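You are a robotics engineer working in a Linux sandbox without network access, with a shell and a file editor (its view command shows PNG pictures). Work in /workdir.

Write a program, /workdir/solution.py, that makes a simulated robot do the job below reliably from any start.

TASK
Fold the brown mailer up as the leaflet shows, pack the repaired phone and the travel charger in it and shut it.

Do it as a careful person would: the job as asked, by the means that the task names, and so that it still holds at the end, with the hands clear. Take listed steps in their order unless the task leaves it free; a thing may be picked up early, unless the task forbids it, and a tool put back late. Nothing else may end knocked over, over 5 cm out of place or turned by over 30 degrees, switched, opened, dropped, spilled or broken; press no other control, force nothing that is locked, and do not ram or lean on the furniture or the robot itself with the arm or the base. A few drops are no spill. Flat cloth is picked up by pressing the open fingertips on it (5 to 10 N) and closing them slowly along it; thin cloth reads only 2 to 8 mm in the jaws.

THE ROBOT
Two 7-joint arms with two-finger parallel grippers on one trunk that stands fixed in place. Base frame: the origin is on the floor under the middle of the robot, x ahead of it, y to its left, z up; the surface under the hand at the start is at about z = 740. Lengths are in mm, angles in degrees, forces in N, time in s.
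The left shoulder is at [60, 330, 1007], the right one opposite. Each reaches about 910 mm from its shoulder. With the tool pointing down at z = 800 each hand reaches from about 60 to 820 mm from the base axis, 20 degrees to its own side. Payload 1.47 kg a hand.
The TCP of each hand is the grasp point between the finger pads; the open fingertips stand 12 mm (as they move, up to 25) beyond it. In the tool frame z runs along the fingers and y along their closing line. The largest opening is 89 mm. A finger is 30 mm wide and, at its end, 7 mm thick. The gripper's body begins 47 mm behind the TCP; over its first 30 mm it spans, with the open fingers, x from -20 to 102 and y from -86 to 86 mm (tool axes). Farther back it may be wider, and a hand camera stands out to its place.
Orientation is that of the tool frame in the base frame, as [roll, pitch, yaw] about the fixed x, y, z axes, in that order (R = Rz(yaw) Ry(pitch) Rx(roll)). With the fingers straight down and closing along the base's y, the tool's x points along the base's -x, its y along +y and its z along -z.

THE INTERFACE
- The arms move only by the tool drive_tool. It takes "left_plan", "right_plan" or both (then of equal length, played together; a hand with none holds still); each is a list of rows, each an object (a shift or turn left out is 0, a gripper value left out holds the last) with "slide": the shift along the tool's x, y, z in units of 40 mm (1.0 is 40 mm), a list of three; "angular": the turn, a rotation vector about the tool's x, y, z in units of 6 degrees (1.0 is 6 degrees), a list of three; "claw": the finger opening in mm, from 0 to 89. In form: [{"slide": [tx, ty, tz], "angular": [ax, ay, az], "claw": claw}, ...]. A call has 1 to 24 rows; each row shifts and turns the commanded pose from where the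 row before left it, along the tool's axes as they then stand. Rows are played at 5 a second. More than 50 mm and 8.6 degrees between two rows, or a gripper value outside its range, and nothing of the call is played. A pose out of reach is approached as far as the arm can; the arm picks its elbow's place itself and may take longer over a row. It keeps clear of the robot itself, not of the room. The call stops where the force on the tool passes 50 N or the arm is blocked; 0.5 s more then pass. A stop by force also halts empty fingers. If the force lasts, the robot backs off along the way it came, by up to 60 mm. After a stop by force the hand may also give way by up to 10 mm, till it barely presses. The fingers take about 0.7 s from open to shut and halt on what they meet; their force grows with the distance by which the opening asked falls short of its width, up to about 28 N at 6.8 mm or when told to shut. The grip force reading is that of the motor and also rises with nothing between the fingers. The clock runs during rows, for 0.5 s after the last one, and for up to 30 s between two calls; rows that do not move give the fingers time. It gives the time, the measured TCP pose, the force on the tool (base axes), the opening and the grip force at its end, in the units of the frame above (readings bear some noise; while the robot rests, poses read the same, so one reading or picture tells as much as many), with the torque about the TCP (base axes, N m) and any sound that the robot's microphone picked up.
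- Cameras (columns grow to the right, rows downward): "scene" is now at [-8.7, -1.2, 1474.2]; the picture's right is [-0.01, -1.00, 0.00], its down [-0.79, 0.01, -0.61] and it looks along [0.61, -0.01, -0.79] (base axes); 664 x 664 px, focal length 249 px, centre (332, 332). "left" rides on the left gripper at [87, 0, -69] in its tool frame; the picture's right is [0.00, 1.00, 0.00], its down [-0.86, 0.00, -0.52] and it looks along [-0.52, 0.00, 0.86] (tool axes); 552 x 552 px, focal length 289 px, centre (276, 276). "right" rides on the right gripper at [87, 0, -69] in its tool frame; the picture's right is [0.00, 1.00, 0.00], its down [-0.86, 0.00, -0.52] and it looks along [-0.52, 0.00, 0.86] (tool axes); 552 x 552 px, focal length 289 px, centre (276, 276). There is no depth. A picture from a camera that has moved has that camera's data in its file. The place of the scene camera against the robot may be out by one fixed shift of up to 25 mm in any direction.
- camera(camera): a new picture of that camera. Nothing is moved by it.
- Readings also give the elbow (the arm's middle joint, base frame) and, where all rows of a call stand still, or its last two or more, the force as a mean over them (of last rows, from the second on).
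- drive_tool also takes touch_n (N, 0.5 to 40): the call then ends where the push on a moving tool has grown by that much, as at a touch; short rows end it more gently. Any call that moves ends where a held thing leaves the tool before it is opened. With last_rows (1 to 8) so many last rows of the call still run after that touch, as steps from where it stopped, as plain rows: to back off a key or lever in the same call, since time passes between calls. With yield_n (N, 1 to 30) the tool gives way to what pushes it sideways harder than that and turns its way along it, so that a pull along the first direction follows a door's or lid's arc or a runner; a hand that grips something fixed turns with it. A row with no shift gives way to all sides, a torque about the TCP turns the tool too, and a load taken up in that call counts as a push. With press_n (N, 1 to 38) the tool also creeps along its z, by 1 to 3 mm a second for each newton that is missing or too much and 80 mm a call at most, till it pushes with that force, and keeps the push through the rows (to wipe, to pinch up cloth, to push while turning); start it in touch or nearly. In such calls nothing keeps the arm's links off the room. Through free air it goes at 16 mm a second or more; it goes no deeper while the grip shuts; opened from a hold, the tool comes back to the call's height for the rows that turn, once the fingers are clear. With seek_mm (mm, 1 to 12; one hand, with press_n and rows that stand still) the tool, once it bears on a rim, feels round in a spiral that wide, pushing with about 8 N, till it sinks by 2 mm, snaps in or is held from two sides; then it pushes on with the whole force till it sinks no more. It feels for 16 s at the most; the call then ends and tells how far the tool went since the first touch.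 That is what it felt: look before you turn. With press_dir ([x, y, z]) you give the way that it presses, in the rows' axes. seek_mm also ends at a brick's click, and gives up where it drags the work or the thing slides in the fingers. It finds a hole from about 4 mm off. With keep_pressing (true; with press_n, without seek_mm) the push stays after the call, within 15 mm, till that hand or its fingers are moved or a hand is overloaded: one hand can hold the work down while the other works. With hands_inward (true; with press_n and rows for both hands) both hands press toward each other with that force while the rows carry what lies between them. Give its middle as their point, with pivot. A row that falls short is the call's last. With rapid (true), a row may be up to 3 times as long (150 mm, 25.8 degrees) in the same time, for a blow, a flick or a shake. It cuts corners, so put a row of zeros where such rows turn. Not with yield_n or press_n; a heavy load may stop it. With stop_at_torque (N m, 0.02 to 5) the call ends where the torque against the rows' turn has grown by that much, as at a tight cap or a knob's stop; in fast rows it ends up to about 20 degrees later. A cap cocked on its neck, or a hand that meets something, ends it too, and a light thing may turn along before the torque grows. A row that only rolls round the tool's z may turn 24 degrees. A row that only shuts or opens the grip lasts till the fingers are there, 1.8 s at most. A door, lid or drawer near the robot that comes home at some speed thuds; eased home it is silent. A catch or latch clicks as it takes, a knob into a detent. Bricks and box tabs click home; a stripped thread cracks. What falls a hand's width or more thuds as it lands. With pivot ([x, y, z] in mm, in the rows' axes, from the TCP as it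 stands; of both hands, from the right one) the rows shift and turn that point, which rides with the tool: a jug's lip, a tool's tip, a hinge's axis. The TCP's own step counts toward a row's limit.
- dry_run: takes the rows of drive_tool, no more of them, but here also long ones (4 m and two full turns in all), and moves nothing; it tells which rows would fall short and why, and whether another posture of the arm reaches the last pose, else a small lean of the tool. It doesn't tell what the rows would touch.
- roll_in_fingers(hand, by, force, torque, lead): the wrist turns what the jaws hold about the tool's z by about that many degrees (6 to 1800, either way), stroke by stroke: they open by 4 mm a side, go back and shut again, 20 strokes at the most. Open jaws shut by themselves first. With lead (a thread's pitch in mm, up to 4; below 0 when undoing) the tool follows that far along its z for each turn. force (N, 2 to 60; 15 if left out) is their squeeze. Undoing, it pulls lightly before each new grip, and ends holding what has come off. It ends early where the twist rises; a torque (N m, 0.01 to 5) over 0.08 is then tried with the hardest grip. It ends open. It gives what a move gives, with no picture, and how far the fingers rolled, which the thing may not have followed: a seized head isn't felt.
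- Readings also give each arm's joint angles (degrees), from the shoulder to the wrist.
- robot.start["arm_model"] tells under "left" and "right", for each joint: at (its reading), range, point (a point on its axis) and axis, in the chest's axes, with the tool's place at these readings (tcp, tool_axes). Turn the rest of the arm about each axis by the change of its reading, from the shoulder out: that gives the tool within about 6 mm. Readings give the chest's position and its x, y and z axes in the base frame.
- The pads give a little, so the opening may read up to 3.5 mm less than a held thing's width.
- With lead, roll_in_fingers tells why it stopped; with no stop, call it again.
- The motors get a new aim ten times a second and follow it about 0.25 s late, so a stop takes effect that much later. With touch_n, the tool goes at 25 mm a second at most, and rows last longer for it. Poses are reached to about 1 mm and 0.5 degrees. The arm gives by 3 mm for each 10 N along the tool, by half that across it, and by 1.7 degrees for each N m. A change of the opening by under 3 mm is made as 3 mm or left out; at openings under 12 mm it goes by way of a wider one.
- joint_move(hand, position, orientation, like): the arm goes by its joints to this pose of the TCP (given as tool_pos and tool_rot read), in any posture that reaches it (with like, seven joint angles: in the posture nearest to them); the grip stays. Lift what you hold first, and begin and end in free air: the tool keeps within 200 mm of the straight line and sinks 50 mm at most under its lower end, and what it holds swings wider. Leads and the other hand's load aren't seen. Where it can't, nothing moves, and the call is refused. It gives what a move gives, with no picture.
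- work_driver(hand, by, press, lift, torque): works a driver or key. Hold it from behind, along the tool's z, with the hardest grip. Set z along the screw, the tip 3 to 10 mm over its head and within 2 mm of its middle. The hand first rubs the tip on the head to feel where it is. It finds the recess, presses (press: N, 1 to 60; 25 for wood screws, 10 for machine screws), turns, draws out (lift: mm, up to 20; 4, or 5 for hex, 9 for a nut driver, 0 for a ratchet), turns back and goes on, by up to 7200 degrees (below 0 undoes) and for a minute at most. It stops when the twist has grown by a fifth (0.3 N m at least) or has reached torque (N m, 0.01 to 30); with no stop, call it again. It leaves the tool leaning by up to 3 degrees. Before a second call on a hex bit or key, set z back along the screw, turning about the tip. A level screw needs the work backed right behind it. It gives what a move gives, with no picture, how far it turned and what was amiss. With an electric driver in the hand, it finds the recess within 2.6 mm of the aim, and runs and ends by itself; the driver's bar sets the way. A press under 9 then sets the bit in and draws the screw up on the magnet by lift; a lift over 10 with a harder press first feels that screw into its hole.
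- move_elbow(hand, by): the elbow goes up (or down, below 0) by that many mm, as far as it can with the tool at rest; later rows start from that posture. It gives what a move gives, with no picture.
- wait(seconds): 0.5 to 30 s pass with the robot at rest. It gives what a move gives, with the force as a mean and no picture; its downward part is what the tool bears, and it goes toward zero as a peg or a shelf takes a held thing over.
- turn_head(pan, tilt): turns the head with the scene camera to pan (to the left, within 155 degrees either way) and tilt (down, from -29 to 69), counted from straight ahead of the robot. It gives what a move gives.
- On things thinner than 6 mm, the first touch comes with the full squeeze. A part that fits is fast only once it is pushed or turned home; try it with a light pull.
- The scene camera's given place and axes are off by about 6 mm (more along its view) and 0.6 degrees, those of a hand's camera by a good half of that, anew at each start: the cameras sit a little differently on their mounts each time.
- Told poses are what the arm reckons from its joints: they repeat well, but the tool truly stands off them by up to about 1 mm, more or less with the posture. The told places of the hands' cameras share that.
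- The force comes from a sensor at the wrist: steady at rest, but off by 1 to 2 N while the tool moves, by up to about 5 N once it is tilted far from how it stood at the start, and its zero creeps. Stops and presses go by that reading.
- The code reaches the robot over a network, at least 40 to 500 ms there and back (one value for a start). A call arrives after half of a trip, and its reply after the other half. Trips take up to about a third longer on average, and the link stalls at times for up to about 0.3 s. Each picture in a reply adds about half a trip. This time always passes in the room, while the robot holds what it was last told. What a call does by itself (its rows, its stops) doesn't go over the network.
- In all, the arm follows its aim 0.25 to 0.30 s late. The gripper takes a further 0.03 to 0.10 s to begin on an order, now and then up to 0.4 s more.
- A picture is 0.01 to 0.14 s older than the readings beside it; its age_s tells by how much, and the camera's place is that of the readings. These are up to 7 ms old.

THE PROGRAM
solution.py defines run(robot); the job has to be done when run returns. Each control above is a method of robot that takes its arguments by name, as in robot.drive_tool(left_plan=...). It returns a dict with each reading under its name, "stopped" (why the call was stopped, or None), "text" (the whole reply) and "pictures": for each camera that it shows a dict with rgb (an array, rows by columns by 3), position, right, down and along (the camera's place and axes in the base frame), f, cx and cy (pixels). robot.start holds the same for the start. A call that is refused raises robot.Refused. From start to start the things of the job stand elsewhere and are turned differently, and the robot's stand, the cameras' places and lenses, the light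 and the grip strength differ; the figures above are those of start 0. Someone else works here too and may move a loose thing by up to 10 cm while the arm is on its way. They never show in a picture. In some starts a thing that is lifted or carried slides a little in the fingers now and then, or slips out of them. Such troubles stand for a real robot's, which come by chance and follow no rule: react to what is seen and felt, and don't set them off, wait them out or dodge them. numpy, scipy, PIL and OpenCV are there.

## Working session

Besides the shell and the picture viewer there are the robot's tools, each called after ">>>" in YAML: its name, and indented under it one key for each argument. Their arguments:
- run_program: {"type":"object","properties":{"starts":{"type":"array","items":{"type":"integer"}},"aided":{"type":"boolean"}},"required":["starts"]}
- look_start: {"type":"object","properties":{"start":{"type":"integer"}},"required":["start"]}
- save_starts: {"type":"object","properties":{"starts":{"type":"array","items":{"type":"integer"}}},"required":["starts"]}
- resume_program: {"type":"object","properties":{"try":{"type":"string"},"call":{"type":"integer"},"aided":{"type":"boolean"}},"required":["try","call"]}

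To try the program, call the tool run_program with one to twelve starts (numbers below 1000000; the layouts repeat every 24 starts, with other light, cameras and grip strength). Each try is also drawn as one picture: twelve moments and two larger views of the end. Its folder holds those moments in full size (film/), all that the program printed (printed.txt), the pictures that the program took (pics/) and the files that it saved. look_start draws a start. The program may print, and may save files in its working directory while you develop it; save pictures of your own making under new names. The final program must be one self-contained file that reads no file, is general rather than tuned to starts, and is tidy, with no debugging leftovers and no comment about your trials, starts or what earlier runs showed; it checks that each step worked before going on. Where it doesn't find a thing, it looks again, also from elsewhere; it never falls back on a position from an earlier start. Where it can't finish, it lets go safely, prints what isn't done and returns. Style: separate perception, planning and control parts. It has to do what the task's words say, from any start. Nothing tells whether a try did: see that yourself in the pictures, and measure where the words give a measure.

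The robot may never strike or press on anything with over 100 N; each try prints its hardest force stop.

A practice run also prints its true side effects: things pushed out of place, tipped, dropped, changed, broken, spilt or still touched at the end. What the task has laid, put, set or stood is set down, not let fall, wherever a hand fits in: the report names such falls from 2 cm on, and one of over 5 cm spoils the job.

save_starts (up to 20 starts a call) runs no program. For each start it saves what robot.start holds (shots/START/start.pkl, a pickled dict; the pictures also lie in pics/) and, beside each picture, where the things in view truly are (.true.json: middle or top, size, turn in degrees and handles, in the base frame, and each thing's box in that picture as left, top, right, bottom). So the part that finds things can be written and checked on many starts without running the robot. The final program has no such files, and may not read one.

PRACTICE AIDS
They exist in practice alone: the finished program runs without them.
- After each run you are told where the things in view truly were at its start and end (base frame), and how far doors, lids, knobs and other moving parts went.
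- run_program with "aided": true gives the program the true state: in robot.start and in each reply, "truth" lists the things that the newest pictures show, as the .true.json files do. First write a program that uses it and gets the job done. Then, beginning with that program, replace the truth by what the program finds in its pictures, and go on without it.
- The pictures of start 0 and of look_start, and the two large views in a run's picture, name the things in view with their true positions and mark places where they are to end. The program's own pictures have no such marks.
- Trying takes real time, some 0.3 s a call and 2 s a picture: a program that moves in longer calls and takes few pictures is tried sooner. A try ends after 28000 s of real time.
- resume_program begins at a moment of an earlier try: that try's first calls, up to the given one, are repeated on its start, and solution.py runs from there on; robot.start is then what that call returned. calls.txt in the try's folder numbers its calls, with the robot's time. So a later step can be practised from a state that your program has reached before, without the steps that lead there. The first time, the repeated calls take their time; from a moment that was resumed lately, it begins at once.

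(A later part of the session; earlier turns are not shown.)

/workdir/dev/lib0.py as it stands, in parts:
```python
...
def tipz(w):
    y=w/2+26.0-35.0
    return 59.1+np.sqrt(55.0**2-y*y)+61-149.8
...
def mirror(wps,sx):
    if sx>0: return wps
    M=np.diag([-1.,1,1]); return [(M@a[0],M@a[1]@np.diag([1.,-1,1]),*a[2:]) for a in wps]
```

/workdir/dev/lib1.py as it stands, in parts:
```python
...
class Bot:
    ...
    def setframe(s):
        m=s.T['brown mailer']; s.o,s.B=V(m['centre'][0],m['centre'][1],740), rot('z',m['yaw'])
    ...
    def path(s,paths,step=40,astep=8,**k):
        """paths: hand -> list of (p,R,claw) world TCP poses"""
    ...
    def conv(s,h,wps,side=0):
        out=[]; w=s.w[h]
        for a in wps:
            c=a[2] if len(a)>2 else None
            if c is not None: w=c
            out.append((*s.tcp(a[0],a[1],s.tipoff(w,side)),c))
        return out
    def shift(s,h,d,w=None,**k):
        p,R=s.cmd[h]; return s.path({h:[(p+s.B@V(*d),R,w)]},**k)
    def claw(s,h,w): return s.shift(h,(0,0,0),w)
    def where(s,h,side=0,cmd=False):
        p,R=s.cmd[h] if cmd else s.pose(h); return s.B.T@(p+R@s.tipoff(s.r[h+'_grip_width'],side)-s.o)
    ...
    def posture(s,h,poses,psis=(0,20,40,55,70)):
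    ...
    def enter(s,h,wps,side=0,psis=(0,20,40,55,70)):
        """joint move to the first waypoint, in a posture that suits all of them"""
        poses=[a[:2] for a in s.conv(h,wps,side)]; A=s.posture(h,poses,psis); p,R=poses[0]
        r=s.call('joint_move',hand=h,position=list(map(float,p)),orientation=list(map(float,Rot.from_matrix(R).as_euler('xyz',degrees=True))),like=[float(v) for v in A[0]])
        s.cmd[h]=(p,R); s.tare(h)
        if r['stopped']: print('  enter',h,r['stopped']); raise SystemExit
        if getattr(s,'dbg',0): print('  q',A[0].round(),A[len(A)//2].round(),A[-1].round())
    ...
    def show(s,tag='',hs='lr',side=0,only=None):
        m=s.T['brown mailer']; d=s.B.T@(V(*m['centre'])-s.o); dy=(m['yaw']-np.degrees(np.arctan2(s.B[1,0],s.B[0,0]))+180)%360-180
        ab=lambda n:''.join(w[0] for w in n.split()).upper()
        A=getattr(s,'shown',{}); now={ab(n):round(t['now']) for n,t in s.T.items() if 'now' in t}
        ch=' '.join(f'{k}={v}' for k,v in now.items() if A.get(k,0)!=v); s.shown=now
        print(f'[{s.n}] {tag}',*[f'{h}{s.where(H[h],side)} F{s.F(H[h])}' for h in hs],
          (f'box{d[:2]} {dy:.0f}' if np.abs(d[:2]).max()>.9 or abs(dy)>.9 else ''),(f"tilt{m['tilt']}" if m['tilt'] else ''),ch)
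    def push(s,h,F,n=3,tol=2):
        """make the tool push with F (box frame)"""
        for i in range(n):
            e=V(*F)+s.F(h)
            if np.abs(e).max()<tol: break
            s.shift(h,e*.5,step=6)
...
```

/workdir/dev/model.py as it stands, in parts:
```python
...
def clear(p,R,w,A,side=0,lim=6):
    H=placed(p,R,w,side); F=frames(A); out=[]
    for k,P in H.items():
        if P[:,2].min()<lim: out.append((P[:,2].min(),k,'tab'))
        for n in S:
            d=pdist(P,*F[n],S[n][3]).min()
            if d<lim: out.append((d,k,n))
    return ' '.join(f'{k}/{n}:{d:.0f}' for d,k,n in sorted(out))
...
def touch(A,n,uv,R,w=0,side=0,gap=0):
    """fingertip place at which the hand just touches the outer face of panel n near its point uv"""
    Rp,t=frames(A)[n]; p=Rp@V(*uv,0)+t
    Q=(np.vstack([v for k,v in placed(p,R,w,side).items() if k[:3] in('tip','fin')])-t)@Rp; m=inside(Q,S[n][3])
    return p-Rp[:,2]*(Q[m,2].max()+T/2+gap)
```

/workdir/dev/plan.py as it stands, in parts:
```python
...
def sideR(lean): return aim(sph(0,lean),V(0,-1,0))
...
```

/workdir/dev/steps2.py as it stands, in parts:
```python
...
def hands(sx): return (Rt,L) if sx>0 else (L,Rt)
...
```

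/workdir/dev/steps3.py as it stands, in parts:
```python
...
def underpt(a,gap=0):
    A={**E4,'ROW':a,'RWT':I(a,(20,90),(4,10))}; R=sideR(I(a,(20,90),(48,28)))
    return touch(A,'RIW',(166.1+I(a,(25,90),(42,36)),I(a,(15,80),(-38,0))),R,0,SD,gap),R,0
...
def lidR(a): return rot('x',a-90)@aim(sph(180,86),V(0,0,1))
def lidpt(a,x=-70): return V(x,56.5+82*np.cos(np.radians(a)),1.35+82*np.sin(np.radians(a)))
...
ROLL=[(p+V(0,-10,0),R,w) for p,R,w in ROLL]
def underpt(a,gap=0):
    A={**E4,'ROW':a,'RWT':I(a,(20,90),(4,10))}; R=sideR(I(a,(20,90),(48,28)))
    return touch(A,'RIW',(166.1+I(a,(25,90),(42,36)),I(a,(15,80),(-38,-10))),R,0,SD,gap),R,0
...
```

>>> resume_program:
  try: "044_start9"
  call: 303
  aided: true

```text
start 9: the program ran to its end; ended at 517 s after 22 calls; force stops 0; side effects: mailer lid is still touched; mailer right dust is still touched; picture: runs/045_start9/film.png
truly, at the start (base frame, mm): brown mailer middle [566.0, 38.0, 741.0], turned -69.0 degrees; repaired phone middle [728.0, -282.0, 748.0], turned 112.0 degrees; brown mailer inside top [569.0, 40.0, 743.0], turned -69.0 degrees; travel charger middle [763.0, -177.0, 750.0], turned -32.0 degrees; brown mailer left front ear middle [443.0, 120.0, 741.0], turned to -0.0 degrees (shut 90.0, open 0.0); brown mailer left wall top middle [508.0, 191.0, 741.0], turned to 0.0 degrees (shut 90.0, open 0.0); brown mailer left inner wall middle [496.0, 222.0, 741.0], turned to 0.0 degrees (shut 90.0, open 0.0); brown mailer left outer wall middle [520.0, 159.0, 741.0], turned to -0.0 degrees (shut 90.0, open 0.0); brown mailer front wall middle [485.0, 8.0, 741.0], turned to 0.0 degrees (shut 90.0, open 0.0); brown mailer left back ear middle [603.0, 181.0, 741.0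], turned to 0.0 degrees (shut 90.0, open 0.0); brown mailer right front ear middle [528.0, -104.0, 741.0], turned to -0.0 degrees (shut 90.0, open 0.0); brown mailer back wall middle [647.0, 69.0, 741.0], turned to -0.0 degrees (shut 90.0, open 0.0); brown mailer left lid wing middle [688.0, 202.0, 741.0], turned to 0.0 degrees (shut 90.0, open 0.0); brown mailer right inner wall middle [635.0, -145.0, 741.0], turned to 0.0 degrees (shut 90.0, open 0.0); brown mailer right wall top middle [624.0, -114.0, 741.0], turned to 0.0 degrees (shut 90.0, open 0.0); brown mailer lid middle [727.0, 100.0, 741.0], turned to -0.0 degrees (shut 90.0, open 0.0)
truly, at the end (base frame, mm): brown mailer middle [414.0, 4.0, 743.0], turned -83.0 degrees; repaired phone middle [728.0, -282.0, 748.0], turned 112.0 degrees; brown mailer inside top [418.0, 5.0, 744.0], turned -83.0 degrees; travel charger middle [763.0, -177.0, 750.0], turned -32.0 degrees; brown mailer right lid wing middle [486.0, -97.0, 858.0], turned to 1.8 degrees (shut 90.0, open 0.0); brown mailer left wall top middle [404.0, 99.0, 804.0], turned to 80.4 degrees (shut 90.0, open 0.0); brown mailer right back ear middle [462.0, -93.0, 772.0], turned to 71.1 degrees (shut 90.0, open 0.0); brown mailer left inner wall middle [403.0, 95.0, 775.0], turned to 98.8 degrees (shut 90.0, open 0.0); brown mailer left outer wall middle [403.0, 102.0, 774.0], turned to 89.6 degrees (shut 90.0, open 0.0); brown mailer left front ear middle [370.0, 95.0, 774.0], turned to 89.5 degrees (shut 90.0, open 0.0); brown mailer lid middle [473.0, 12.0, 857.0], turned to 6.4 degrees (shut 90.0, open 0.0); brown mailer right front ear middle [394.0, -93.0, 774.0], turned to 90.9 degrees (shut 90.0, open 0.0); brown mailer right outer wall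 middle [430.0, -124.0, 743.0], turned to 0.6 degrees (shut 90.0, open 0.0); brown mailer back wall middle [472.0, 12.0, 772.0], turned to 86.9 degrees (shut 90.0, open 0.0); brown mailer right wall top middle [434.0, -157.0, 743.0], turned to -0.1 degrees (shut 90.0, open 0.0); brown mailer front wall middle [358.0, -3.0, 774.0], turned to 87.6 degrees (shut 90.0, open 0.0)
truly, parts that move: brown mailer left front ear turns from 90 (shut) to 0 (open) degrees: -0 at the start, -0 to 90.9 on the way, 89.5 at the end; brown mailer left wall top turns from 90 (shut) to 0 (open) degrees: 0 at the start, 0 to 95.5 on the way, 80.4 at the end; brown mailer left inner wall turns from 90 (shut) to 0 (open) degrees: 0 at the start, 0 to 108.9 on the way, 98.8 at the end; brown mailer left outer wall turns from 90 (shut) to 0 (open) degrees: -0 at the start, -0 to 90.4 on the way, 89.6 at the end; brown mailer front wall turns from 90 (shut) to 0 (open) degrees: 0 at the start, 0 to 89.4 on the way, 87.6 at the end; brown mailer left back ear turns from 90 (shut) to 0 (open) degrees: 0 at the start, 0 to 90.1 on the way, 89.9 at the end; brown mailer right front ear turns from 90 (shut) to 0 (open) degrees: -0 at the start, -0 to 90.9 on the way, 90.9 at the end; brown mailer back wall turns from 90 (shut) to 0 (open) degrees: -0 at the start, -0 to 86.9 on the way, 86.9 at the end
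[3] w36 35.9 l[-65.6  -9.4  20.5] F[1.1 0.7 1.9]   LWT=95 LIW=54 LOW=90 LFE=90 RLW=2 LBE=90 RBE=71 FW=85 L=7 BW=85 RFE=91
[4] w29 29.3 l[-71.1  -9.8  12.9] F[1.4 1.2 1.5]   LWT=96 LIW=62
[5] w24 25.6 l[-74.9  -9.5  11.7] F[2.8 0.7 3.7] box[-1.   0.1] 0  LWT=95 LIW=66 LOW=89 LFE=89 LBE=89
[6] w20 24.3 l[-77.2  -9.5  12.1] F[3.7 1.2 2.7] box[-2.   0.2] 0  LWT=91 LIW=72
[7] w16 20.7 l[-80.9  -9.5  12.1] F[2.9 1.6 2.7] box[-2.   0.2] 0  LWT=82 LIW=85
[8] w12 16.0 l[-85.9  -9.5  12.9] F[2.4 0.4 3.2] box[-2.   0.2] 0  LWT=73 LIW=100
[9] w8 9.7 l[-91.8  -9.8  13. ] F[-1.1  0.3  0.8] box[-2.   0.2] 0  LWT=71 LIW=109 LOW=90 LFE=90 LBE=90
[10] w0 9.7 l[-91.2  -9.6  12.7] F[-6.5 -1.6  4. ] box[-1.   0.1] 0  LWT=72 LIW=108
[13] up 9.1 l[-90.7 -11.   13.3] F[-4.6 -0.7 -1.2]   
[14] up 9.7 l[-90.4 -10.7  14.3] F[-3.1 -0.6 -2.1]  tilt1 
[15] up 9.7 l[-90.2 -10.4  16.1] F[-2.9 -0.  -2.4]  tilt1 LWT=73 LIW=107 BW=86 ROW=1
[16] down 9.1 l[-90.7 -10.3  14.3] F[-5.4 -2.2  2.2]  tilt1 
[17] down 9.1 l[-90.8 -10.3  12.7] F[-8.  -4.1  9.2]   LWT=74 LIW=106 BW=85
[18] down 9.1 l[-90.8 -10.2  12.6] F[-11.7  -6.4  21.3]   LWT=75
   SOUND heard: click, click
[19] down 9.1 l[-90.5 -10.1  11.4] F[-13.6  -7.7  28.4]   LWT=80 LIW=100
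[21] open l[-78.1  -9.8  10.4] F[0.3 0.1 0.8]  tilt1 LIW=99 FW=88 L=6 BW=87
[22] up  tilt1
```

```bash
cd /workdir; cat >> dev/steps3.py <<'EOF'
TUCKIN=[(V(x,-10,z),sideR(0),w) for x,z,w in ((66,20,36),(72,12,29),(77,10,24),(81,10,20),(85,11,16),(89,12,12),(91.5,13,8))]
def unpinchlid(b,h):
    b.push(h,(0,0,-1),2); b.claw(h,40); b.shift(h,b.B.T@-b.cmd[h][1][:,2]*100); b.out(h)
def side2(b,sx,lift=42):
    h,g=hands(sx); sd=SD*sx; b.claw(h,0)
    p,R,_=underpt(15)
    way=mirror([(V(270,0,130),R),(p+V(50,0,10),R),(p,R)]+[underpt(a) for a in (60,90)]+ROLL[::2]+TUCKIN[-1:],sx)
    b.enter(h,[a[:2] for a in way],sd,psis=(60,70))
    b.push(g,(0,0,0),3); b.cam('scene'); b.setframe()
    p0=b.where(g); R0=b.B.T@b.cmd[g][1]
    b.go(g,p0+V(0,0,lift),R0,step=15); b.show('lifted',g[0])
    b.seq(h,way[1:3],sd); b.show('under',h[0],sd)
    b.go(g,p0+V(0,0,3),R0,step=10); b.push(g,(0,0,-12)); b.show('lowered',side=0); b.cam('scene'); b.setframe()
    b.seq(h,mirror([underpt(a) for a in range(20,91,5)],sx),sd,step=12); b.show('a90',h[0],sd)
    b.seq(h,mirror(ROLL,sx),sd,step=6); b.show('rolled',h[0],sd)
    b.seq(h,mirror(TUCKIN,sx),sd,step=3); b.show(f'in {b.r[h+"_grip_width"]}',h[0],sd)
    print('CP',b.n)
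def latch1(b,sx):
    h,g=hands(sx); sd=SD*sx
    b.go(h,(sx*92,-10,16),b.B.T@b.cmd[h][1],16,sd); b.push(h,(sx*6,0,0)); b.show('inner only',h[0],sd)
    for i in range(4):
        b.shift(h,(0,0,-3),step=2); b.show('down',h[0],sd)
EOF
cat > solution.py <<'EOF'
import sys; sys.path.insert(0,'/workdir/dev')
from steps3 import *
def run(robot):
    b=Bot(robot,True); b.w[L]=b.w[Rt]=0
    b.push(L,(0,0,-8)); unpinchlid(b,Rt); b.show('free'); print('CP',b.n)
    side2(b,1); latch1(b,1)
EOF
```

```text
(no output)
```

>>> resume_program:
  try: "045_start9"
  call: 322
  aided: true

```text
start 9: the program crashed; ended at 526 s after 10 calls; force stops 0; side effects: mailer left side is still touched; mailer left inner is still touched; picture: runs/046_start9/film.png
truly, at the start (base frame, mm): brown mailer middle [566.0, 38.0, 741.0], turned -69.0 degrees; repaired phone middle [728.0, -282.0, 748.0], turned 112.0 degrees; brown mailer inside top [569.0, 40.0, 743.0], turned -69.0 degrees; travel charger middle [763.0, -177.0, 750.0], turned -32.0 degrees; brown mailer left front ear middle [443.0, 120.0, 741.0], turned to -0.0 degrees (shut 90.0, open 0.0); brown mailer left wall top middle [508.0, 191.0, 741.0], turned to 0.0 degrees (shut 90.0, open 0.0); brown mailer left inner wall middle [496.0, 222.0, 741.0], turned to 0.0 degrees (shut 90.0, open 0.0); brown mailer left outer wall middle [520.0, 159.0, 741.0], turned to -0.0 degrees (shut 90.0, open 0.0); brown mailer front wall middle [485.0, 8.0, 741.0], turned to 0.0 degrees (shut 90.0, open 0.0); brown mailer left back ear middle [603.0, 181.0, 741.0], turned to 0.0 degrees (shut 90.0, open 0.0); brown mailer right front ear middle [528.0, -104.0, 741.0], turned to -0.0 degrees (shut 90.0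, open 0.0); brown mailer back wall middle [647.0, 69.0, 741.0], turned to -0.0 degrees (shut 90.0, open 0.0); brown mailer left lid wing middle [688.0, 202.0, 741.0], turned to 0.0 degrees (shut 90.0, open 0.0); brown mailer right inner wall middle [635.0, -145.0, 741.0], turned to 0.0 degrees (shut 90.0, open 0.0); brown mailer right wall top middle [624.0, -114.0, 741.0], turned to 0.0 degrees (shut 90.0, open 0.0); brown mailer lid middle [727.0, 100.0, 741.0], turned to -0.0 degrees (shut 90.0, open 0.0)
truly, at the end (base frame, mm): brown mailer middle [411.0, 7.0, 742.0], turned -83.0 degrees; repaired phone middle [728.0, -282.0, 748.0], turned 112.0 degrees; brown mailer inside top [414.0, 8.0, 743.0], turned -83.0 degrees; travel charger middle [763.0, -177.0, 750.0], turned -32.0 degrees; brown mailer left inner wall middle [399.0, 99.0, 774.0], turned to 99.9 degrees (shut 90.0, open 0.0); brown mailer left outer wall middle [398.0, 105.0, 772.0], turned to 89.9 degrees (shut 90.0, open 0.0); brown mailer left front ear middle [366.0, 98.0, 772.0], turned to 89.5 degrees (shut 90.0, open 0.0); brown mailer left wall top middle [399.0, 102.0, 803.0], turned to 80.5 degrees (shut 90.0, open 0.0); brown mailer left back ear middle [431.0, 106.0, 772.0], turned to 89.5 degrees (shut 90.0, open 0.0); brown mailer left lid wing middle [453.0, 123.0, 858.0], turned to 0.1 degrees (shut 90.0, open 0.0); brown mailer front wall middle [353.0, 0.0, 772.0], turned to 87.5 degrees (shut 90.0, open 0.0); brown mailer back wall middle [468.0, 15.0, 772.0], turned to 87.4 degrees (shut 90.0, open 0.0); brown mailer lid middle [467.0, 15.0, 857.0], turned to 5.0 degrees (shut 90.0, open 0.0); brown mailer right inner wall middle [435.0, -187.0, 742.0], turned to 0.0 degrees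 (shut 90.0, open 0.0); brown mailer right lid wing middle [478.0, -94.0, 858.0], turned to 7.2 degrees (shut 90.0, open 0.0); brown mailer right wall top middle [431.0, -154.0, 742.0], turned to -0.1 degrees (shut 90.0, open 0.0)
truly, parts that move: brown mailer left front ear turns from 90 (shut) to 0 (open) degrees: -0 at the start, -0 to 90 on the way, 89.5 at the end; brown mailer left wall top turns from 90 (shut) to 0 (open) degrees: 0 at the start, 0 to 95.5 on the way, 80.5 at the end; brown mailer left inner wall turns from 90 (shut) to 0 (open) degrees: 0 at the start, 0 to 108.9 on the way, 99.9 at the end; brown mailer left outer wall turns from 90 (shut) to 0 (open) degrees: -0 at the start, -0 to 90.4 on the way, 89.9 at the end; brown mailer front wall turns from 90 (shut) to 0 (open) degrees: 0 at the start, 0 to 87.5 on the way, 87.5 at the end; brown mailer left back ear turns from 90 (shut) to 0 (open) degrees: 0 at the start, 0 to 89.5 on the way, 89.5 at the end; brown mailer right front ear turns from 90 (shut) to 0 (open) degrees: -0 at the start, -0 to 90.9 on the way, 90.9 at the end; brown mailer back wall turns from 90 (shut) to 0 (open) degrees: -0 at the start, -0 to 87.4 on the way, 87.4 at the end
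   SOUND heard: click, click
[9] free l[-98.9 -12.8  11.4] F[ 0.5 -1.   5.6] r[229.1   1.5 130.7] F[-0.7  1.3 -2. ] box[-3.5 -3.6] 0  LIW=100 LOW=90 LFE=90 LWT=80 RLW=7 RBE=71 L=5 FW=88 RFE=91 BW=87
CP 9
Traceback (most recent call last):
  File "solution.py", line 6, in run
    side2(b,1); latch1(b,1)
    ~~~~~^^^^^
  File "/workdir/dev/steps3.py", line 92, in side2
    b.enter(h,[a[:2] for a in way],sd,psis=(60,70))
    ~~~~~~~^^^^^^^^^^^^^^^^^^^^^^^^^^^^^^^^^^^^^^^^
  File "/workdir/dev/lib1.py", line 132, in enter
    r=s.call('joint_move',hand=h,position=list(map(float,p)),orientation=list(map(float,Rot.from_matrix(R).as_euler('xyz',degrees=True))),like=[float(v) for v in A[0]])
                                                                                                                                                                  ~^^^
TypeError: 'NoneType' object is not subscriptable
```

```bash
cd /workdir/dev; cat > t3.py <<'EOF'
from steps3 import *
def margins(h,way,o,yaw=-90,w=0,side=0,psis=(0,20,40,55,70)):
    b=Bot.__new__(Bot); b.model=M; b.o=V(*o,740); b.B=rot('z',yaw); b.w={h:w}; out=[]
    for psi in psis:
        A=b.posture(h,[a[:2] for a in b.conv(h,[a[:2] for a in way],side)],(psi,))
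        if A is None: out.append('   --   '); continue
        arm=ARM[h]; m=np.minimum(A-np.degrees(arm.lo),np.degrees(arm.hi)-A).min(0); out.append(f'q{m.argmin()+1}:{m.min():3.0f}/{A[:,5].min():2.0f}')
    return ' '.join(out)
if __name__=='__main__':
  p,R,_=underpt(15)
  way=mirror([(V(270,0,130),R),(p+V(50,0,10),R),(p,R)]+[underpt(a) for a in (60,90)]+ROLL[::2]+TUCKIN[-1:],1)
  for x in (420,460,500,540,580):
    for yaw in (-90,-105): print(x,yaw,margins(Rt,way,(x,0),yaw,0,SD))
  way=mirror([(V(-240,20,130),lidR(72),56),(lidpt(72,-170),lidR(72)),(lidpt(72),lidR(76)),(lidpt(88),lidR(92))],-1)
  for x in (420,460,500,540,580): print('lid',x,margins(Rt,way,(x,0),-90,56))
EOF
python3 t3.py
```

```text
420 -90    --       --       --       --    q7:  4/36
420 -105    --       --       --       --    q4: 10/21
460 -90    --       --       --       --    q7:  4/36
460 -105    --       --       --       --    q4: 17/21
500 -90    --       --       --       --    q7:  4/38
500 -105    --       --       --    q7:  1/ 7 q7: 22/21
540 -90    --       --       --       --    q7:  4/39
540 -105    --       --       --    q7:  2/ 9 q7: 23/22
580 -90    --       --       --       --    q7:  3/42
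580 -105    --       --       --    q7:  2/11 q7: 23/23
lid 420 q7: 11/86 q7: 13/69 q7: 18/53 q7: 26/42 q2: 38/33
lid 460 q7: 15/86 q7: 17/70 q7: 23/55 q7: 30/44 q2: 36/35
lid 500 q7: 20/87 q7: 22/71 q7: 27/56 q7: 35/46 q2: 35/39
lid 540 q7: 24/87 q7: 26/72 q7: 32/58 q7: 39/49 q2: 33/42
lid 580 q7: 29/87 q7: 31/74 q7: 36/61 q2: 40/53 q2: 30/47
```

```bash
cd /workdir/dev; cat >> steps3.py <<'EOF'
def underpt(a,gap=0):
    A={**E4,'ROW':a,'RWT':I(a,(20,90),(4,10))}; R=sideR(I(a,(20,90),(48,28)))@rot('z',I(a,(30,80),(25,0)))
    return touch(A,'RIW',(166.1+I(a,(25,90),(42,36)),I(a,(15,80),(-30,-10))),R,0,SD,gap),R,0
EOF
python3 t3.py | head -10; python3 -c "
from steps3 import *
for a in (15,30,60,90):
    p,R,w=underpt(a); print(a,p,R[:,0],clear(p,R,0,{**E4,'ROW':a,'RWT':I(a,(20,90),(4,10))},SD,lim=10))"
```

```text
420 -90    --       --       --    q7: 13/26 q7: 29/36
420 -105    --       --       --    q4:  9/ 6 q4: 12/21
460 -90    --       --       --    q7: 13/28 q7: 29/36
460 -105    --       --       --    q4: 15/ 7 q4: 19/21
500 -90    --       --       --    q7: 13/30 q7: 29/38
500 -105    --       --       --    q4: 22/ 8 q4: 26/21
540 -90    --       --       --    q7: 14/33 q7: 28/40
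540 -105    --       --       --    q7: 26/ 9 q4: 33/22
580 -90    --       --       --    q7: 14/36 q7: 28/42
580 -105    --       --       --    q7: 26/12 q4: 40/23
15 [212.5 -30.    6.5] [-0.3 -0.9  0.3] tip-/tab:-3 fin+/RIW:-1 fin-/tab:0 tip+/tab:2 fin+/tab:9
30 [203.8 -25.4  40.8] [-0.3 -0.9  0.3] fin+/RIW:0 tip+/RIW:7
60 [158.9 -16.2  91. ] [-0.1 -1.   0.1] fin+/RIW:-0 tip+/RIW:4 tip-/RIW:10
90 [ 97.2 -10.  105.6] [ 0. -1.  0.] tip+/RIW:0 fin+/RIW:2 tip-/RIW:5
```

```bash
cd /workdir; sed -i 's/def side2(b,sx,lift=42)/def side2(b,sx,lift=55)/' dev/steps3.py; python3 - <<'EOF'
s=open('dev/steps3.py').read()
i=s.index('def side2'); s=s[:i]+s[i:].replace("underpt(15)","underpt(21)",1).replace("range(20,91,5)","range(25,91,5)",1).replace("    p0=b.where(g); R0=b.B.T@b.cmd[g][1]\n    b.go(g,p0+V(0,0,lift)","    p0=b.where(g); R0=b.B.T@b.cmd[g][1]; b.o,b.B=V(470,0,740),rot('z',-90)\n    b.go(g,p0+V(0,0,lift)",1)
open('dev/steps3.py','w').write(s)
EOF
cat > solution.py <<'EOF'
import sys; sys.path.insert(0,'/workdir/dev')
from steps3 import *
def run(robot):
    b=Bot(robot,True); b.w[L]=0
    side2(b,1); latch1(b,1)
EOF
```

```text
(no output)
```

>>> resume_program:
  try: "046_start9"
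  call: 331
  aided: true

```text
start 9: the program ran to its end; ended at 556 s after 24 calls; force stops 0; side effects: mailer left side is still touched; mailer left inner is still touched; picture: runs/047_start9/film.png
truly, at the start (base frame, mm): brown mailer middle [566.0, 38.0, 741.0], turned -69.0 degrees; repaired phone middle [728.0, -282.0, 748.0], turned 112.0 degrees; brown mailer inside top [569.0, 40.0, 743.0], turned -69.0 degrees; travel charger middle [763.0, -177.0, 750.0], turned -32.0 degrees; brown mailer left front ear middle [443.0, 120.0, 741.0], turned to -0.0 degrees (shut 90.0, open 0.0); brown mailer left wall top middle [508.0, 191.0, 741.0], turned to 0.0 degrees (shut 90.0, open 0.0); brown mailer left inner wall middle [496.0, 222.0, 741.0], turned to 0.0 degrees (shut 90.0, open 0.0); brown mailer left outer wall middle [520.0, 159.0, 741.0], turned to -0.0 degrees (shut 90.0, open 0.0); brown mailer front wall middle [485.0, 8.0, 741.0], turned to 0.0 degrees (shut 90.0, open 0.0); brown mailer left back ear middle [603.0, 181.0, 741.0], turned to 0.0 degrees (shut 90.0, open 0.0); brown mailer right front ear middle [528.0, -104.0, 741.0], turned to -0.0 degrees (shut 90.0, open 0.0); brown mailer back wall middle [647.0, 69.0, 741.0], turned to -0.0 degrees (shut 90.0, open 0.0); brown mailer left lid wing middle [688.0, 202.0, 741.0], turned to 0.0 degrees (shut 90.0, open 0.0); brown mailer right inner wall middle [635.0, -145.0, 741.0], turned to 0.0 degrees (shut 90.0, open 0.0); brown mailer right wall top middle [624.0, -114.0, 741.0], turned to 0.0 degrees (shut 90.0, open 0.0); brown mailer lid middle [727.0, 100.0, 741.0], turned to -0.0 degrees (shut 90.0, open 0.0)
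truly, at the end (base frame, mm): brown mailer middle [469.0, 1.0, 741.0], turned -90.0 degrees; brown mailer inside top [473.0, 1.0, 743.0], turned -90.0 degrees; brown mailer left inner wall middle [470.0, 93.0, 774.0], turned to 99.7 degrees (shut 90.0, open 0.0); brown mailer left outer wall middle [470.0, 100.0, 772.0], turned to 89.9 degrees (shut 90.0, open 0.0); brown mailer left front ear middle [437.0, 97.0, 772.0], turned to 89.5 degrees (shut 90.0, open 0.0); brown mailer right front ear middle [435.0, -100.0, 772.0], turned to 74.7 degrees (shut 90.0, open 0.0); brown mailer left wall top middle [470.0, 96.0, 803.0], turned to 80.6 degrees (shut 90.0, open 0.0); brown mailer right outer wall middle [469.0, -127.0, 744.0], turned to 4.4 degrees (shut 90.0, open 0.0); brown mailer right back ear middle [503.0, -102.0, 772.0], turned to 71.3 degrees (shut 90.0, open 0.0); brown mailer right wall top middle [469.0, -161.0, 748.0], turned to 26.8 degrees (shut 90.0, open 0.0); brown mailer right inner wall middle [469.0, -189.0, 765.0], turned to -0.8 degrees (shut 90.0, open 0.0); brown mailer front wall middle [412.0, 2.0, 772.0], turned to 87.8 degrees (shut 90.0, open 0.0); brown mailer back wall middle [527.0, 1.0, 772.0], turned to 87.4 degrees (shut 90.0, open 0.0); brown mailer lid middle [526.0, 1.0, 857.0], turned to 4.9 degrees (shut 90.0, open 0.0); brown mailer tuck flap middle [522.0, 1.0, 939.0], turned to 1.3 degrees (shut 90.0, open 0.0)
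truly, parts that move: brown mailer left front ear turns from 90 (shut) to 0 (open) degrees: -0 at the start, -0 to 90 on the way, 89.5 at the end; brown mailer left wall top turns from 90 (shut) to 0 (open) degrees: 0 at the start, 0 to 80.6 on the way, 80.6 at the end; brown mailer left inner wall turns from 90 (shut) to 0 (open) degrees: 0 at the start, 0 to 100 on the way, 99.7 at the end; brown mailer left outer wall turns from 90 (shut) to 0 (open) degrees: -0 at the start, -0 to 90.4 on the way, 89.9 at the end; brown mailer front wall turns from 90 (shut) to 0 (open) degrees: 0 at the start, 0 to 87.8 on the way, 87.8 at the end; brown mailer left back ear turns from 90 (shut) to 0 (open) degrees: 0 at the start, 0 to 0 on the way, 0 at the end; brown mailer right front ear turns from 90 (shut) to 0 (open) degrees: -0 at the start, -0 to 90.9 on the way, 74.7 at the end; brown mailer back wall turns from 90 (shut) to 0 (open) degrees: -0 at the start, -0 to 87.6 on the way, 87.4 at the end
[7] lifted l[-95.6 -10.1  70.3] F[0.4 0.3 0. ] box[-1.  0.] 0  LIW=100 LOW=90 LFE=90 LWT=80 FW=88 BW=88 L=5 RLW=7 RBE=71 RFE=91 TF=1
[8] under r[210.7 -27.9  20.2] F[ 0.3 -0.1  0.1] box[-1. -1.] 0  
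[12] lowered l[-95.8  -9.4  10.9] F[-1.2  0.5 11.3] r[211.  -27.9  20.7] F[ 1.   0.1 -0.5] box[-1.  0.] 0 tilt1 LWT=81 RIW=7 RWT=7 ROW=13
[14] a90 r[ 97.3  -9.2 105.9] F[ 0.3 -0.7  0.4]   BW=87 RWT=27 ROW=4
[15] rolled r[60.5 -9.2 30.3] F[ 0.3 -0.9  0.7]   RIW=-1
[16] in 8.0 r[ 91.2 -10.   13.2] F[ 0.2 -1.   0.6]   
CP 16
[20] inner only r[101.5 -11.9  17. ] F[-0.  -1.2  0.8]   RFE=75
[21] down r[101.3 -11.8  14.3] F[ 0.2 -1.1  0.7] box[-0. -1.] 0  
[22] down r[101.2 -12.1  10.8] F[ 0.1 -1.   0.8] box[-0. -1.] 0  
[23] down r[101.2 -11.7   8.6] F[ 0.2 -1.2  0.9] box[-0. -1.] 0  
[24] down r[101.3 -11.9   5.2] F[ 0.2 -1.2  0.6] box[-0. -1.] 0
```

```bash
cd /workdir; cat > solution.py <<'EOF'
import sys; sys.path.insert(0,'/workdir/dev')
from steps3 import *
def run(robot):
    b=Bot(robot,True); b.w[L]=0; b.w[Rt]=0; h=Rt; sd=SD
    b.cam(Rt); b.cam(L)
    for a in range(25,71,5):
        b.seq(h,[underpt(a)],sd,step=12); b.show(f'a{a}',h[0],sd)
        if a in (35,50): b.cam(Rt); b.cam(L)
EOF
```

```text
(no output)
```

>>> resume_program:
  try: "047_start9"
  call: 343
  aided: true

```text
start 9: the program ran to its end; ended at 548 s after 18 calls; force stops 0; side effects: mailer left side is still touched; mailer left inner is still touched; mailer right inner is still touched; picture: runs/048_start9/film.png
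truly, at the start (base frame, mm): brown mailer middle [566.0, 38.0, 741.0], turned -69.0 degrees; repaired phone middle [728.0, -282.0, 748.0], turned 112.0 degrees; brown mailer inside top [569.0, 40.0, 743.0], turned -69.0 degrees; travel charger middle [763.0, -177.0, 750.0], turned -32.0 degrees; brown mailer left front ear middle [443.0, 120.0, 741.0], turned to -0.0 degrees (shut 90.0, open 0.0); brown mailer left wall top middle [508.0, 191.0, 741.0], turned to 0.0 degrees (shut 90.0, open 0.0); brown mailer left inner wall middle [496.0, 222.0, 741.0], turned to 0.0 degrees (shut 90.0, open 0.0); brown mailer left outer wall middle [520.0, 159.0, 741.0], turned to -0.0 degrees (shut 90.0, open 0.0); brown mailer front wall middle [485.0, 8.0, 741.0], turned to 0.0 degrees (shut 90.0, open 0.0); brown mailer left back ear middle [603.0, 181.0, 741.0], turned to 0.0 degrees (shut 90.0, open 0.0); brown mailer right front ear middle [528.0, -104.0, 741.0], turned to -0.0 degrees (shut 90.0, open 0.0); brown mailer back wall middle [647.0, 69.0, 741.0], turned to -0.0 degrees (shut 90.0, open 0.0); brown mailer left lid wing middle [688.0, 202.0, 741.0], turned to 0.0 degrees (shut 90.0, open 0.0); brown mailer right inner wall middle [635.0, -145.0, 741.0], turned to 0.0 degrees (shut 90.0, open 0.0); brown mailer right wall top middle [624.0, -114.0, 741.0], turned to 0.0 degrees (shut 90.0, open 0.0); brown mailer lid middle [727.0, 100.0, 741.0], turned to -0.0 degrees (shut 90.0, open 0.0)
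truly, at the end (base frame, mm): brown mailer middle [470.0, 1.0, 742.0], turned -90.0 degrees; repaired phone middle [728.0, -282.0, 748.0], turned 112.0 degrees; brown mailer inside top [474.0, 1.0, 744.0], turned -90.0 degrees; travel charger middle [763.0, -177.0, 750.0], turned -32.0 degrees; brown mailer left inner wall middle [470.0, 93.0, 774.0], turned to 99.7 degrees (shut 90.0, open 0.0); brown mailer left outer wall middle [470.0, 100.0, 772.0], turned to 90.0 degrees (shut 90.0, open 0.0); brown mailer left front ear middle [437.0, 96.0, 772.0], turned to 89.6 degrees (shut 90.0, open 0.0); brown mailer left wall top middle [470.0, 96.0, 803.0], turned to 80.7 degrees (shut 90.0, open 0.0); brown mailer right inner wall middle [470.0, -129.0, 833.0], turned to 7.8 degrees (shut 90.0, open 0.0); brown mailer left back ear middle [504.0, 96.0, 772.0], turned to 89.6 degrees (shut 90.0, open 0.0); brown mailer right wall top middle [470.0, -128.0, 799.0], turned to 21.0 degrees (shut 90.0, open 0.0); brown mailer right lid wing middle [527.0, -108.0, 859.0], turned to 7.2 degrees (shut 90.0, open 0.0); brown mailer right outer wall middle [470.0, -112.0, 769.0], turned to 60.1 degrees (shut 90.0, open 0.0); brown mailer front wall middle [412.0, 1.0, 772.0], turned to 87.7 degrees (shut 90.0, open 0.0); brown mailer right front ear middle [437.0, -93.0, 773.0], turned to 90.9 degrees (shut 90.0, open 0.0); brown mailer left lid wing middle [529.0, 111.0, 858.0], turned to 0.1 degrees (shut 90.0, open 0.0)
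truly, parts that move: brown mailer left front ear turns from 90 (shut) to 0 (open) degrees: -0 at the start, -0 to 90 on the way, 89.6 at the end; brown mailer left wall top turns from 90 (shut) to 0 (open) degrees: 0 at the start, 0 to 80.7 on the way, 80.7 at the end; brown mailer left inner wall turns from 90 (shut) to 0 (open) degrees: 0 at the start, 0 to 99.9 on the way, 99.7 at the end; brown mailer left outer wall turns from 90 (shut) to 0 (open) degrees: -0 at the start, -0 to 90.4 on the way, 90 at the end; brown mailer front wall turns from 90 (shut) to 0 (open) degrees: 0 at the start, 0 to 87.7 on the way, 87.7 at the end; brown mailer left back ear turns from 90 (shut) to 0 (open) degrees: 0 at the start, 0 to 90 on the way, 89.6 at the end; brown mailer right front ear turns from 90 (shut) to 0 (open) degrees: -0 at the start, -0 to 90.9 on the way, 90.9 at the end; brown mailer back wall turns from 90 (shut) to 0 (open) degrees: -0 at the start, -0 to 87.6 on the way, 85 at the end
[5] a25 r[207.8 -27.   29.9] F[ 0.8 -0.3 -1.4]  tilt1 LIW=100 LOW=90 LFE=90 LWT=81 RIW=8 RWT=9 FW=88 ROW=16 BW=88 RFE=91 RBE=71 L=5 LBE=90
[6] a30 r[203.3 -25.5  40.8] F[-0.  -0.2 -2.2] box[0. 1.] 0 tilt2 RIW=12 RWT=13
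[7] a35 r[197.7 -24.3  50.5] F[ 0.6 -0.1 -2.5] box[0. 1.] 0 tilt2 RIW=13 RWT=17 ROW=18 BW=87
[10] a40 r[191.2 -22.9  60.9] F[ 0.5 -0.  -2.6] box[1. 1.] 0 tilt2 RWT=21 ROW=21 BW=86
[11] a45 r[184.7 -20.8  69.8] F[ 1.  -0.7 -2. ] box[1. 1.] 0 tilt2 RWT=24 ROW=25
[12] a50 r[176.2 -19.2  77.7] F[ 0.8 -0.2 -2. ] box[1. 1.] 0 tilt2 RWT=29 ROW=29 BW=85
[15] a55 r[167.3 -17.5  85.7] F[ 0.8 -0.4 -0.9]  tilt1 RIW=9 RWT=23 ROW=41 RLW=7
[16] a60 r[157.8 -16.6  91.7] F[ 0.3 -0.  -0.9]  tilt1 ROW=48
[17] a65 r[147.6 -14.7  96.7] F[ 0.2  0.6 -0.7]   RIW=8 RWT=22 ROW=54
[18] a70 r[138.1 -13.4 101.2] F[ 0.4 -0.4 -1. ]   RWT=21 ROW=60
```

```bash
cd /workdir; cat > solution.py <<'EOF'
import sys; sys.path.insert(0,'/workdir/dev')
from steps3 import *
def run(robot):
    b=Bot(robot,True); b.w[L]=0; b.w[Rt]=0; h=Rt; sd=SD; sx=1
    b.seq(h,mirror([underpt(a) for a in range(75,91,5)],sx),sd,step=12); b.show('a90',h[0],sd)
    b.seq(h,mirror(ROLL,sx),sd,step=6); b.show('rolled',h[0],sd)
    b.seq(h,mirror(TUCKIN,sx),sd,step=3); b.show(f'in {b.r[h+"_grip_width"]}',h[0],sd)
    print('CP',b.n)
    latch1(b,1)
EOF
```

```text
(no output)
```

>>> resume_program:
  try: "048_start9"
  call: 361
  aided: true

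```text
start 9: the program ran to its end; ended at 563 s after 10 calls; force stops 0; side effects: mailer right side is still touched; mailer right inner is still touched; mailer left side is still touched; mailer left inner is still touched; picture: runs/049_start9/film.png
truly, at the start (base frame, mm): brown mailer middle [566.0, 38.0, 741.0], turned -69.0 degrees; repaired phone middle [728.0, -282.0, 748.0], turned 112.0 degrees; brown mailer inside top [569.0, 40.0, 743.0], turned -69.0 degrees; travel charger middle [763.0, -177.0, 750.0], turned -32.0 degrees; brown mailer left front ear middle [443.0, 120.0, 741.0], turned to -0.0 degrees (shut 90.0, open 0.0); brown mailer left wall top middle [508.0, 191.0, 741.0], turned to 0.0 degrees (shut 90.0, open 0.0); brown mailer left inner wall middle [496.0, 222.0, 741.0], turned to 0.0 degrees (shut 90.0, open 0.0); brown mailer left outer wall middle [520.0, 159.0, 741.0], turned to -0.0 degrees (shut 90.0, open 0.0); brown mailer front wall middle [485.0, 8.0, 741.0], turned to 0.0 degrees (shut 90.0, open 0.0); brown mailer left back ear middle [603.0, 181.0, 741.0], turned to 0.0 degrees (shut 90.0, open 0.0); brown mailer right front ear middle [528.0, -104.0, 741.0], turned to -0.0 degrees (shut 90.0, open 0.0); brown mailer back wall middle [647.0, 69.0, 741.0], turned to -0.0 degrees (shut 90.0, open 0.0); brown mailer left lid wing middle [688.0, 202.0, 741.0], turned to 0.0 degrees (shut 90.0, open 0.0); brown mailer right inner wall middle [635.0, -145.0, 741.0], turned to 0.0 degrees (shut 90.0, open 0.0); brown mailer right wall top middle [624.0, -114.0, 741.0], turned to 0.0 degrees (shut 90.0, open 0.0); brown mailer lid middle [727.0, 100.0, 741.0], turned to -0.0 degrees (shut 90.0,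 open 0.0)
truly, at the end (base frame, mm): brown mailer middle [468.0, -3.0, 741.0], turned -90.0 degrees; brown mailer inside top [472.0, -3.0, 743.0], turned -90.0 degrees; brown mailer right inner wall middle [468.0, -90.0, 775.0], turned to 95.9 degrees (shut 90.0, open 0.0); brown mailer left inner wall middle [468.0, 89.0, 774.0], turned to 99.6 degrees (shut 90.0, open 0.0); brown mailer left outer wall middle [468.0, 96.0, 772.0], turned to 89.7 degrees (shut 90.0, open 0.0); brown mailer right outer wall middle [468.0, -101.0, 772.0], turned to 89.2 degrees (shut 90.0, open 0.0); brown mailer left front ear middle [436.0, 93.0, 772.0], turned to 89.5 degrees (shut 90.0, open 0.0); brown mailer right front ear middle [435.0, -98.0, 772.0], turned to 89.4 degrees (shut 90.0, open 0.0); brown mailer left wall top middle [468.0, 93.0, 803.0], turned to 80.8 degrees (shut 90.0, open 0.0); brown mailer right wall top middle [468.0, -98.0, 803.0], turned to 75.2 degrees (shut 90.0, open 0.0); brown mailer front wall middle [410.0, -2.0, 772.0], turned to 87.8 degrees (shut 90.0, open 0.0); brown mailer back wall middle [526.0, -3.0, 772.0], turned to 87.2 degrees (shut 90.0, open 0.0); brown mailer lid middle [525.0, -3.0, 857.0], turned to 4.9 degrees (shut 90.0, open 0.0); brown mailer tuck flap middle [522.0, -3.0, 939.0], turned to 1.2 degrees (shut 90.0, open 0.0)
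truly, parts that move: brown mailer left front ear turns from 90 (shut) to 0 (open) degrees: -0 at the start, -0 to 90 on the way, 89.5 at the end; brown mailer left wall top turns from 90 (shut) to 0 (open) degrees: 0 at the start, 0 to 80.8 on the way, 80.8 at the end; brown mailer left inner wall turns from 90 (shut) to 0 (open) degrees: 0 at the start, 0 to 99.8 on the way, 99.6 at the end; brown mailer left outer wall turns from 90 (shut) to 0 (open) degrees: -0 at the start, -0 to 90.4 on the way, 89.7 at the end; brown mailer front wall turns from 90 (shut) to 0 (open) degrees: 0 at the start, 0 to 87.8 on the way, 87.8 at the end; brown mailer left back ear turns from 90 (shut) to 0 (open) degrees: 0 at the start, 0 to 90 on the way, 89.5 at the end; brown mailer right front ear turns from 90 (shut) to 0 (open) degrees: -0 at the start, -0 to 90.9 on the way, 89.4 at the end; brown mailer back wall turns from 90 (shut) to 0 (open) degrees: -0 at the start, -0 to 87.6 on the way, 87.2 at the end
[3] a90 r[ 97.3  -9.6 105.2] F[ 0.3 -0.1 -0.5]   LIW=100 LOW=90 LFE=90 LWT=81 RIW=6 LBE=90 RWT=18 RLW=7 ROW=83 FW=88 RFE=91 RBE=89
[4] rolled r[58.3 -9.9 30.3] F[-1.3 -1.7  1.8] box[-1. -1.] 0  RIW=35 RWT=99 ROW=90 RBE=90
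[5] in 18.1 r[83.6 -9.9 13.9] F[-3.5 -2.5  4.8] box[ 1. -1.] 0  RIW=93 RWT=77 ROW=89 RFE=89 RBE=89
CP 5
[6] inner only r[ 86.5 -10.9  15.6] F[-7.  -0.8 -1.2] box[ 4. -2.] 0 tilt1 RIW=96 RWT=75
[7] down r[ 86.8 -10.9  14.1] F[-5.8 -1.6  1.9] box[ 4. -2.] 0  
[8] down r[ 86.3 -10.2  12. ] F[-6.1 -0.7  4.9] box[ 4. -2.] 0  
[9] down r[ 86.1 -10.3   9.8] F[-6.6 -1.2  5.4] box[ 4. -2.] 0  
[10] down r[ 85.6 -10.2   7.1] F[-6.3 -1.2  6.3] box[ 4. -2.] 0
```

```bash
cd /workdir; cat >> dev/steps3.py <<'EOF'
def rock(b,sx,lean):
    h=hands(sx)[0]; p,R=b.cmd[h]; t=p+R@V(0,0,tipz(b.r[h+'_grip_width']))
    R2=b.B@mirror([(V(0,0,0),sideR(lean))],sx)[0][1]
    b.path({h:[(t+R2@R.T@(p-t),R2,None)]},astep=2); b.show(f'lean{lean} {b.r[h+"_grip_width"]}',h[0],SD*sx)
def latch2(b,sx):
    h=hands(sx)[0]
    for i in range(6):
        b.shift(h,(0,0,-4),step=2); b.show('down',h[0],SD*sx)
        if 'click' in b.last['text'] or b.F(h)[2]>38: break
    b.push(h,(0,0,5)); b.show('eased',h[0],SD*sx)
EOF
cat > solution.py <<'EOF'
import sys; sys.path.insert(0,'/workdir/dev')
from steps3 import *
def run(robot):
    b=Bot(robot,True); b.w[L]=0; b.w[Rt]=0; h=Rt; sd=SD; sx=1
    b.show('start',h[0],sd)
    for l in (4,8,0): rock(b,sx,l)
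    if b.r[h+'_grip_width']>11:
        for l in (-5,6,0): rock(b,sx,l)
    b.push(h,(0,0,-3)); latch2(b,sx)
EOF
```

```text
(no output)
```

>>> resume_program:
  try: "049_start9"
  call: 366
  aided: true

```text
start 9: the program ran to its end; ended at 571 s after 13 calls; force stops 0; side effects: mailer right side is still touched; mailer right inner is still touched; mailer left side is still touched; mailer left inner is still touched; picture: runs/050_start9/film.png
truly, at the start (base frame, mm): brown mailer middle [566.0, 38.0, 741.0], turned -69.0 degrees; repaired phone middle [728.0, -282.0, 748.0], turned 112.0 degrees; brown mailer inside top [569.0, 40.0, 743.0], turned -69.0 degrees; travel charger middle [763.0, -177.0, 750.0], turned -32.0 degrees; brown mailer left front ear middle [443.0, 120.0, 741.0], turned to -0.0 degrees (shut 90.0, open 0.0); brown mailer left wall top middle [508.0, 191.0, 741.0], turned to 0.0 degrees (shut 90.0, open 0.0); brown mailer left inner wall middle [496.0, 222.0, 741.0], turned to 0.0 degrees (shut 90.0, open 0.0); brown mailer left outer wall middle [520.0, 159.0, 741.0], turned to -0.0 degrees (shut 90.0, open 0.0); brown mailer front wall middle [485.0, 8.0, 741.0], turned to 0.0 degrees (shut 90.0, open 0.0); brown mailer left back ear middle [603.0, 181.0, 741.0], turned to 0.0 degrees (shut 90.0, open 0.0); brown mailer right front ear middle [528.0, -104.0, 741.0], turned to -0.0 degrees (shut 90.0, open 0.0); brown mailer back wall middle [647.0, 69.0, 741.0], turned to -0.0 degrees (shut 90.0, open 0.0); brown mailer left lid wing middle [688.0, 202.0, 741.0], turned to 0.0 degrees (shut 90.0, open 0.0); brown mailer right inner wall middle [635.0, -145.0, 741.0], turned to 0.0 degrees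 (shut 90.0, open 0.0); brown mailer right wall top middle [624.0, -114.0, 741.0], turned to 0.0 degrees (shut 90.0, open 0.0); brown mailer lid middle [727.0, 100.0, 741.0], turned to -0.0 degrees (shut 90.0, open 0.0)
truly, at the end (base frame, mm): brown mailer middle [468.0, 1.0, 744.0], turned -90.0 degrees; repaired phone middle [728.0, -282.0, 748.0], turned 112.0 degrees; brown mailer inside top [472.0, 1.0, 746.0], turned -90.0 degrees; brown mailer right inner wall middle [467.0, -90.0, 779.0], turned to 100.3 degrees (shut 90.0, open 0.0); brown mailer right outer wall middle [467.0, -97.0, 777.0], turned to 89.7 degrees (shut 90.0, open 0.0); brown mailer left inner wall middle [469.0, 93.0, 774.0], turned to 99.5 degrees (shut 90.0, open 0.0); brown mailer left outer wall middle [469.0, 100.0, 772.0], turned to 90.4 degrees (shut 90.0, open 0.0); brown mailer left front ear middle [437.0, 97.0, 771.0], turned to 89.9 degrees (shut 90.0, open 0.0); brown mailer right front ear middle [435.0, -93.0, 776.0], turned to 89.5 degrees (shut 90.0, open 0.0); brown mailer right wall top middle [467.0, -93.0, 808.0], turned to 80.0 degrees (shut 90.0, open 0.0); brown mailer left wall top middle [469.0, 97.0, 803.0], turned to 80.9 degrees (shut 90.0, open 0.0); brown mailer front wall middle [411.0, 2.0, 774.0], turned to 89.0 degrees (shut 90.0, open 0.0); brown mailer back wall middle [525.0, 1.0, 775.0], turned to 88.9 degrees (shut 90.0, open 0.0); brown mailer lid middle [522.0, 3.0, 860.0], turned to 4.9 degrees (shut 90.0, open 0.0); brown mailer tuck flap middle [516.0, 6.0, 941.0], turned to 1.2 degrees (shut 90.0, open 0.0)
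truly, parts that move: brown mailer left front ear turns from 90 (shut) to 0 (open) degrees: -0 at the start, -0 to 89.9 on the way, 89.9 at the end; brown mailer left wall top turns from 90 (shut) to 0 (open) degrees: 0 at the start, 0 to 80.9 on the way, 80.9 at the end; brown mailer left inner wall turns from 90 (shut) to 0 (open) degrees: 0 at the start, 0 to 99.7 on the way, 99.5 at the end; brown mailer left outer wall turns from 90 (shut) to 0 (open) degrees: -0 at the start, -0 to 90.4 on the way, 90.4 at the end; brown mailer front wall turns from 90 (shut) to 0 (open) degrees: 0 at the start, 0 to 89 on the way, 89 at the end; brown mailer left back ear turns from 90 (shut) to 0 (open) degrees: 0 at the start, 0 to 89.9 on the way, 89.9 at the end; brown mailer right front ear turns from 90 (shut) to 0 (open) degrees: -0 at the start, -0 to 90.9 on the way, 89.5 at the end; brown mailer back wall turns from 90 (shut) to 0 (open) degrees: -0 at the start, -0 to 88.9 on the way, 88.9 at the end
[2] start r[83.3 -9.  13.8] F[-2.5 -1.6  4.6]   LIW=100 LOW=90 RIW=96 ROW=89 LFE=90 RFE=89 RWT=75 LWT=81 RBE=89 LBE=90 RLW=7 FW=88 BW=87
[3] lean4 12.7 r[87.5 -9.  14.2] F[ 0.3 -1.5  5.5]   RIW=106 ROW=90 RFE=90 RWT=70
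[4] lean8 13.7 r[86.5 -9.  14.3] F[-1.2 -0.5  4.8]   RIW=107
[5] lean0 12.0 r[88.2 -9.  12.6] F[ 1.1 -1.3  3.9]   RIW=108 RWT=69
[6] lean-5 12.3 r[89.5 -8.7 11.8] F[ 4.6 -1.3  2.2] box[-1.  0.] 0  RIW=110
[7] lean6 12.0 r[87.5 -9.5 12.7] F[-1.9 -0.1  0.3] box[-1. -1.] 0  RIW=106 RWT=74
[8] lean0 9.7 r[89.4 -9.3 12.3] F[ 1.2 -1.6 -0.3] box[-1.  0.] 0  RIW=101 RWT=79
   SOUND heard: click, click
[10] down r[89.4 -8.9  9. ] F[-0.1 -0.9  5. ] box[-1.  0.] 0  RIW=100 RWT=80 FW=89 BW=89
[13] eased r[ 89.4 -10.1  14.4] F[ 1.3 -0.5 -1.8] box[-1. -1.] 0 tilt2
```

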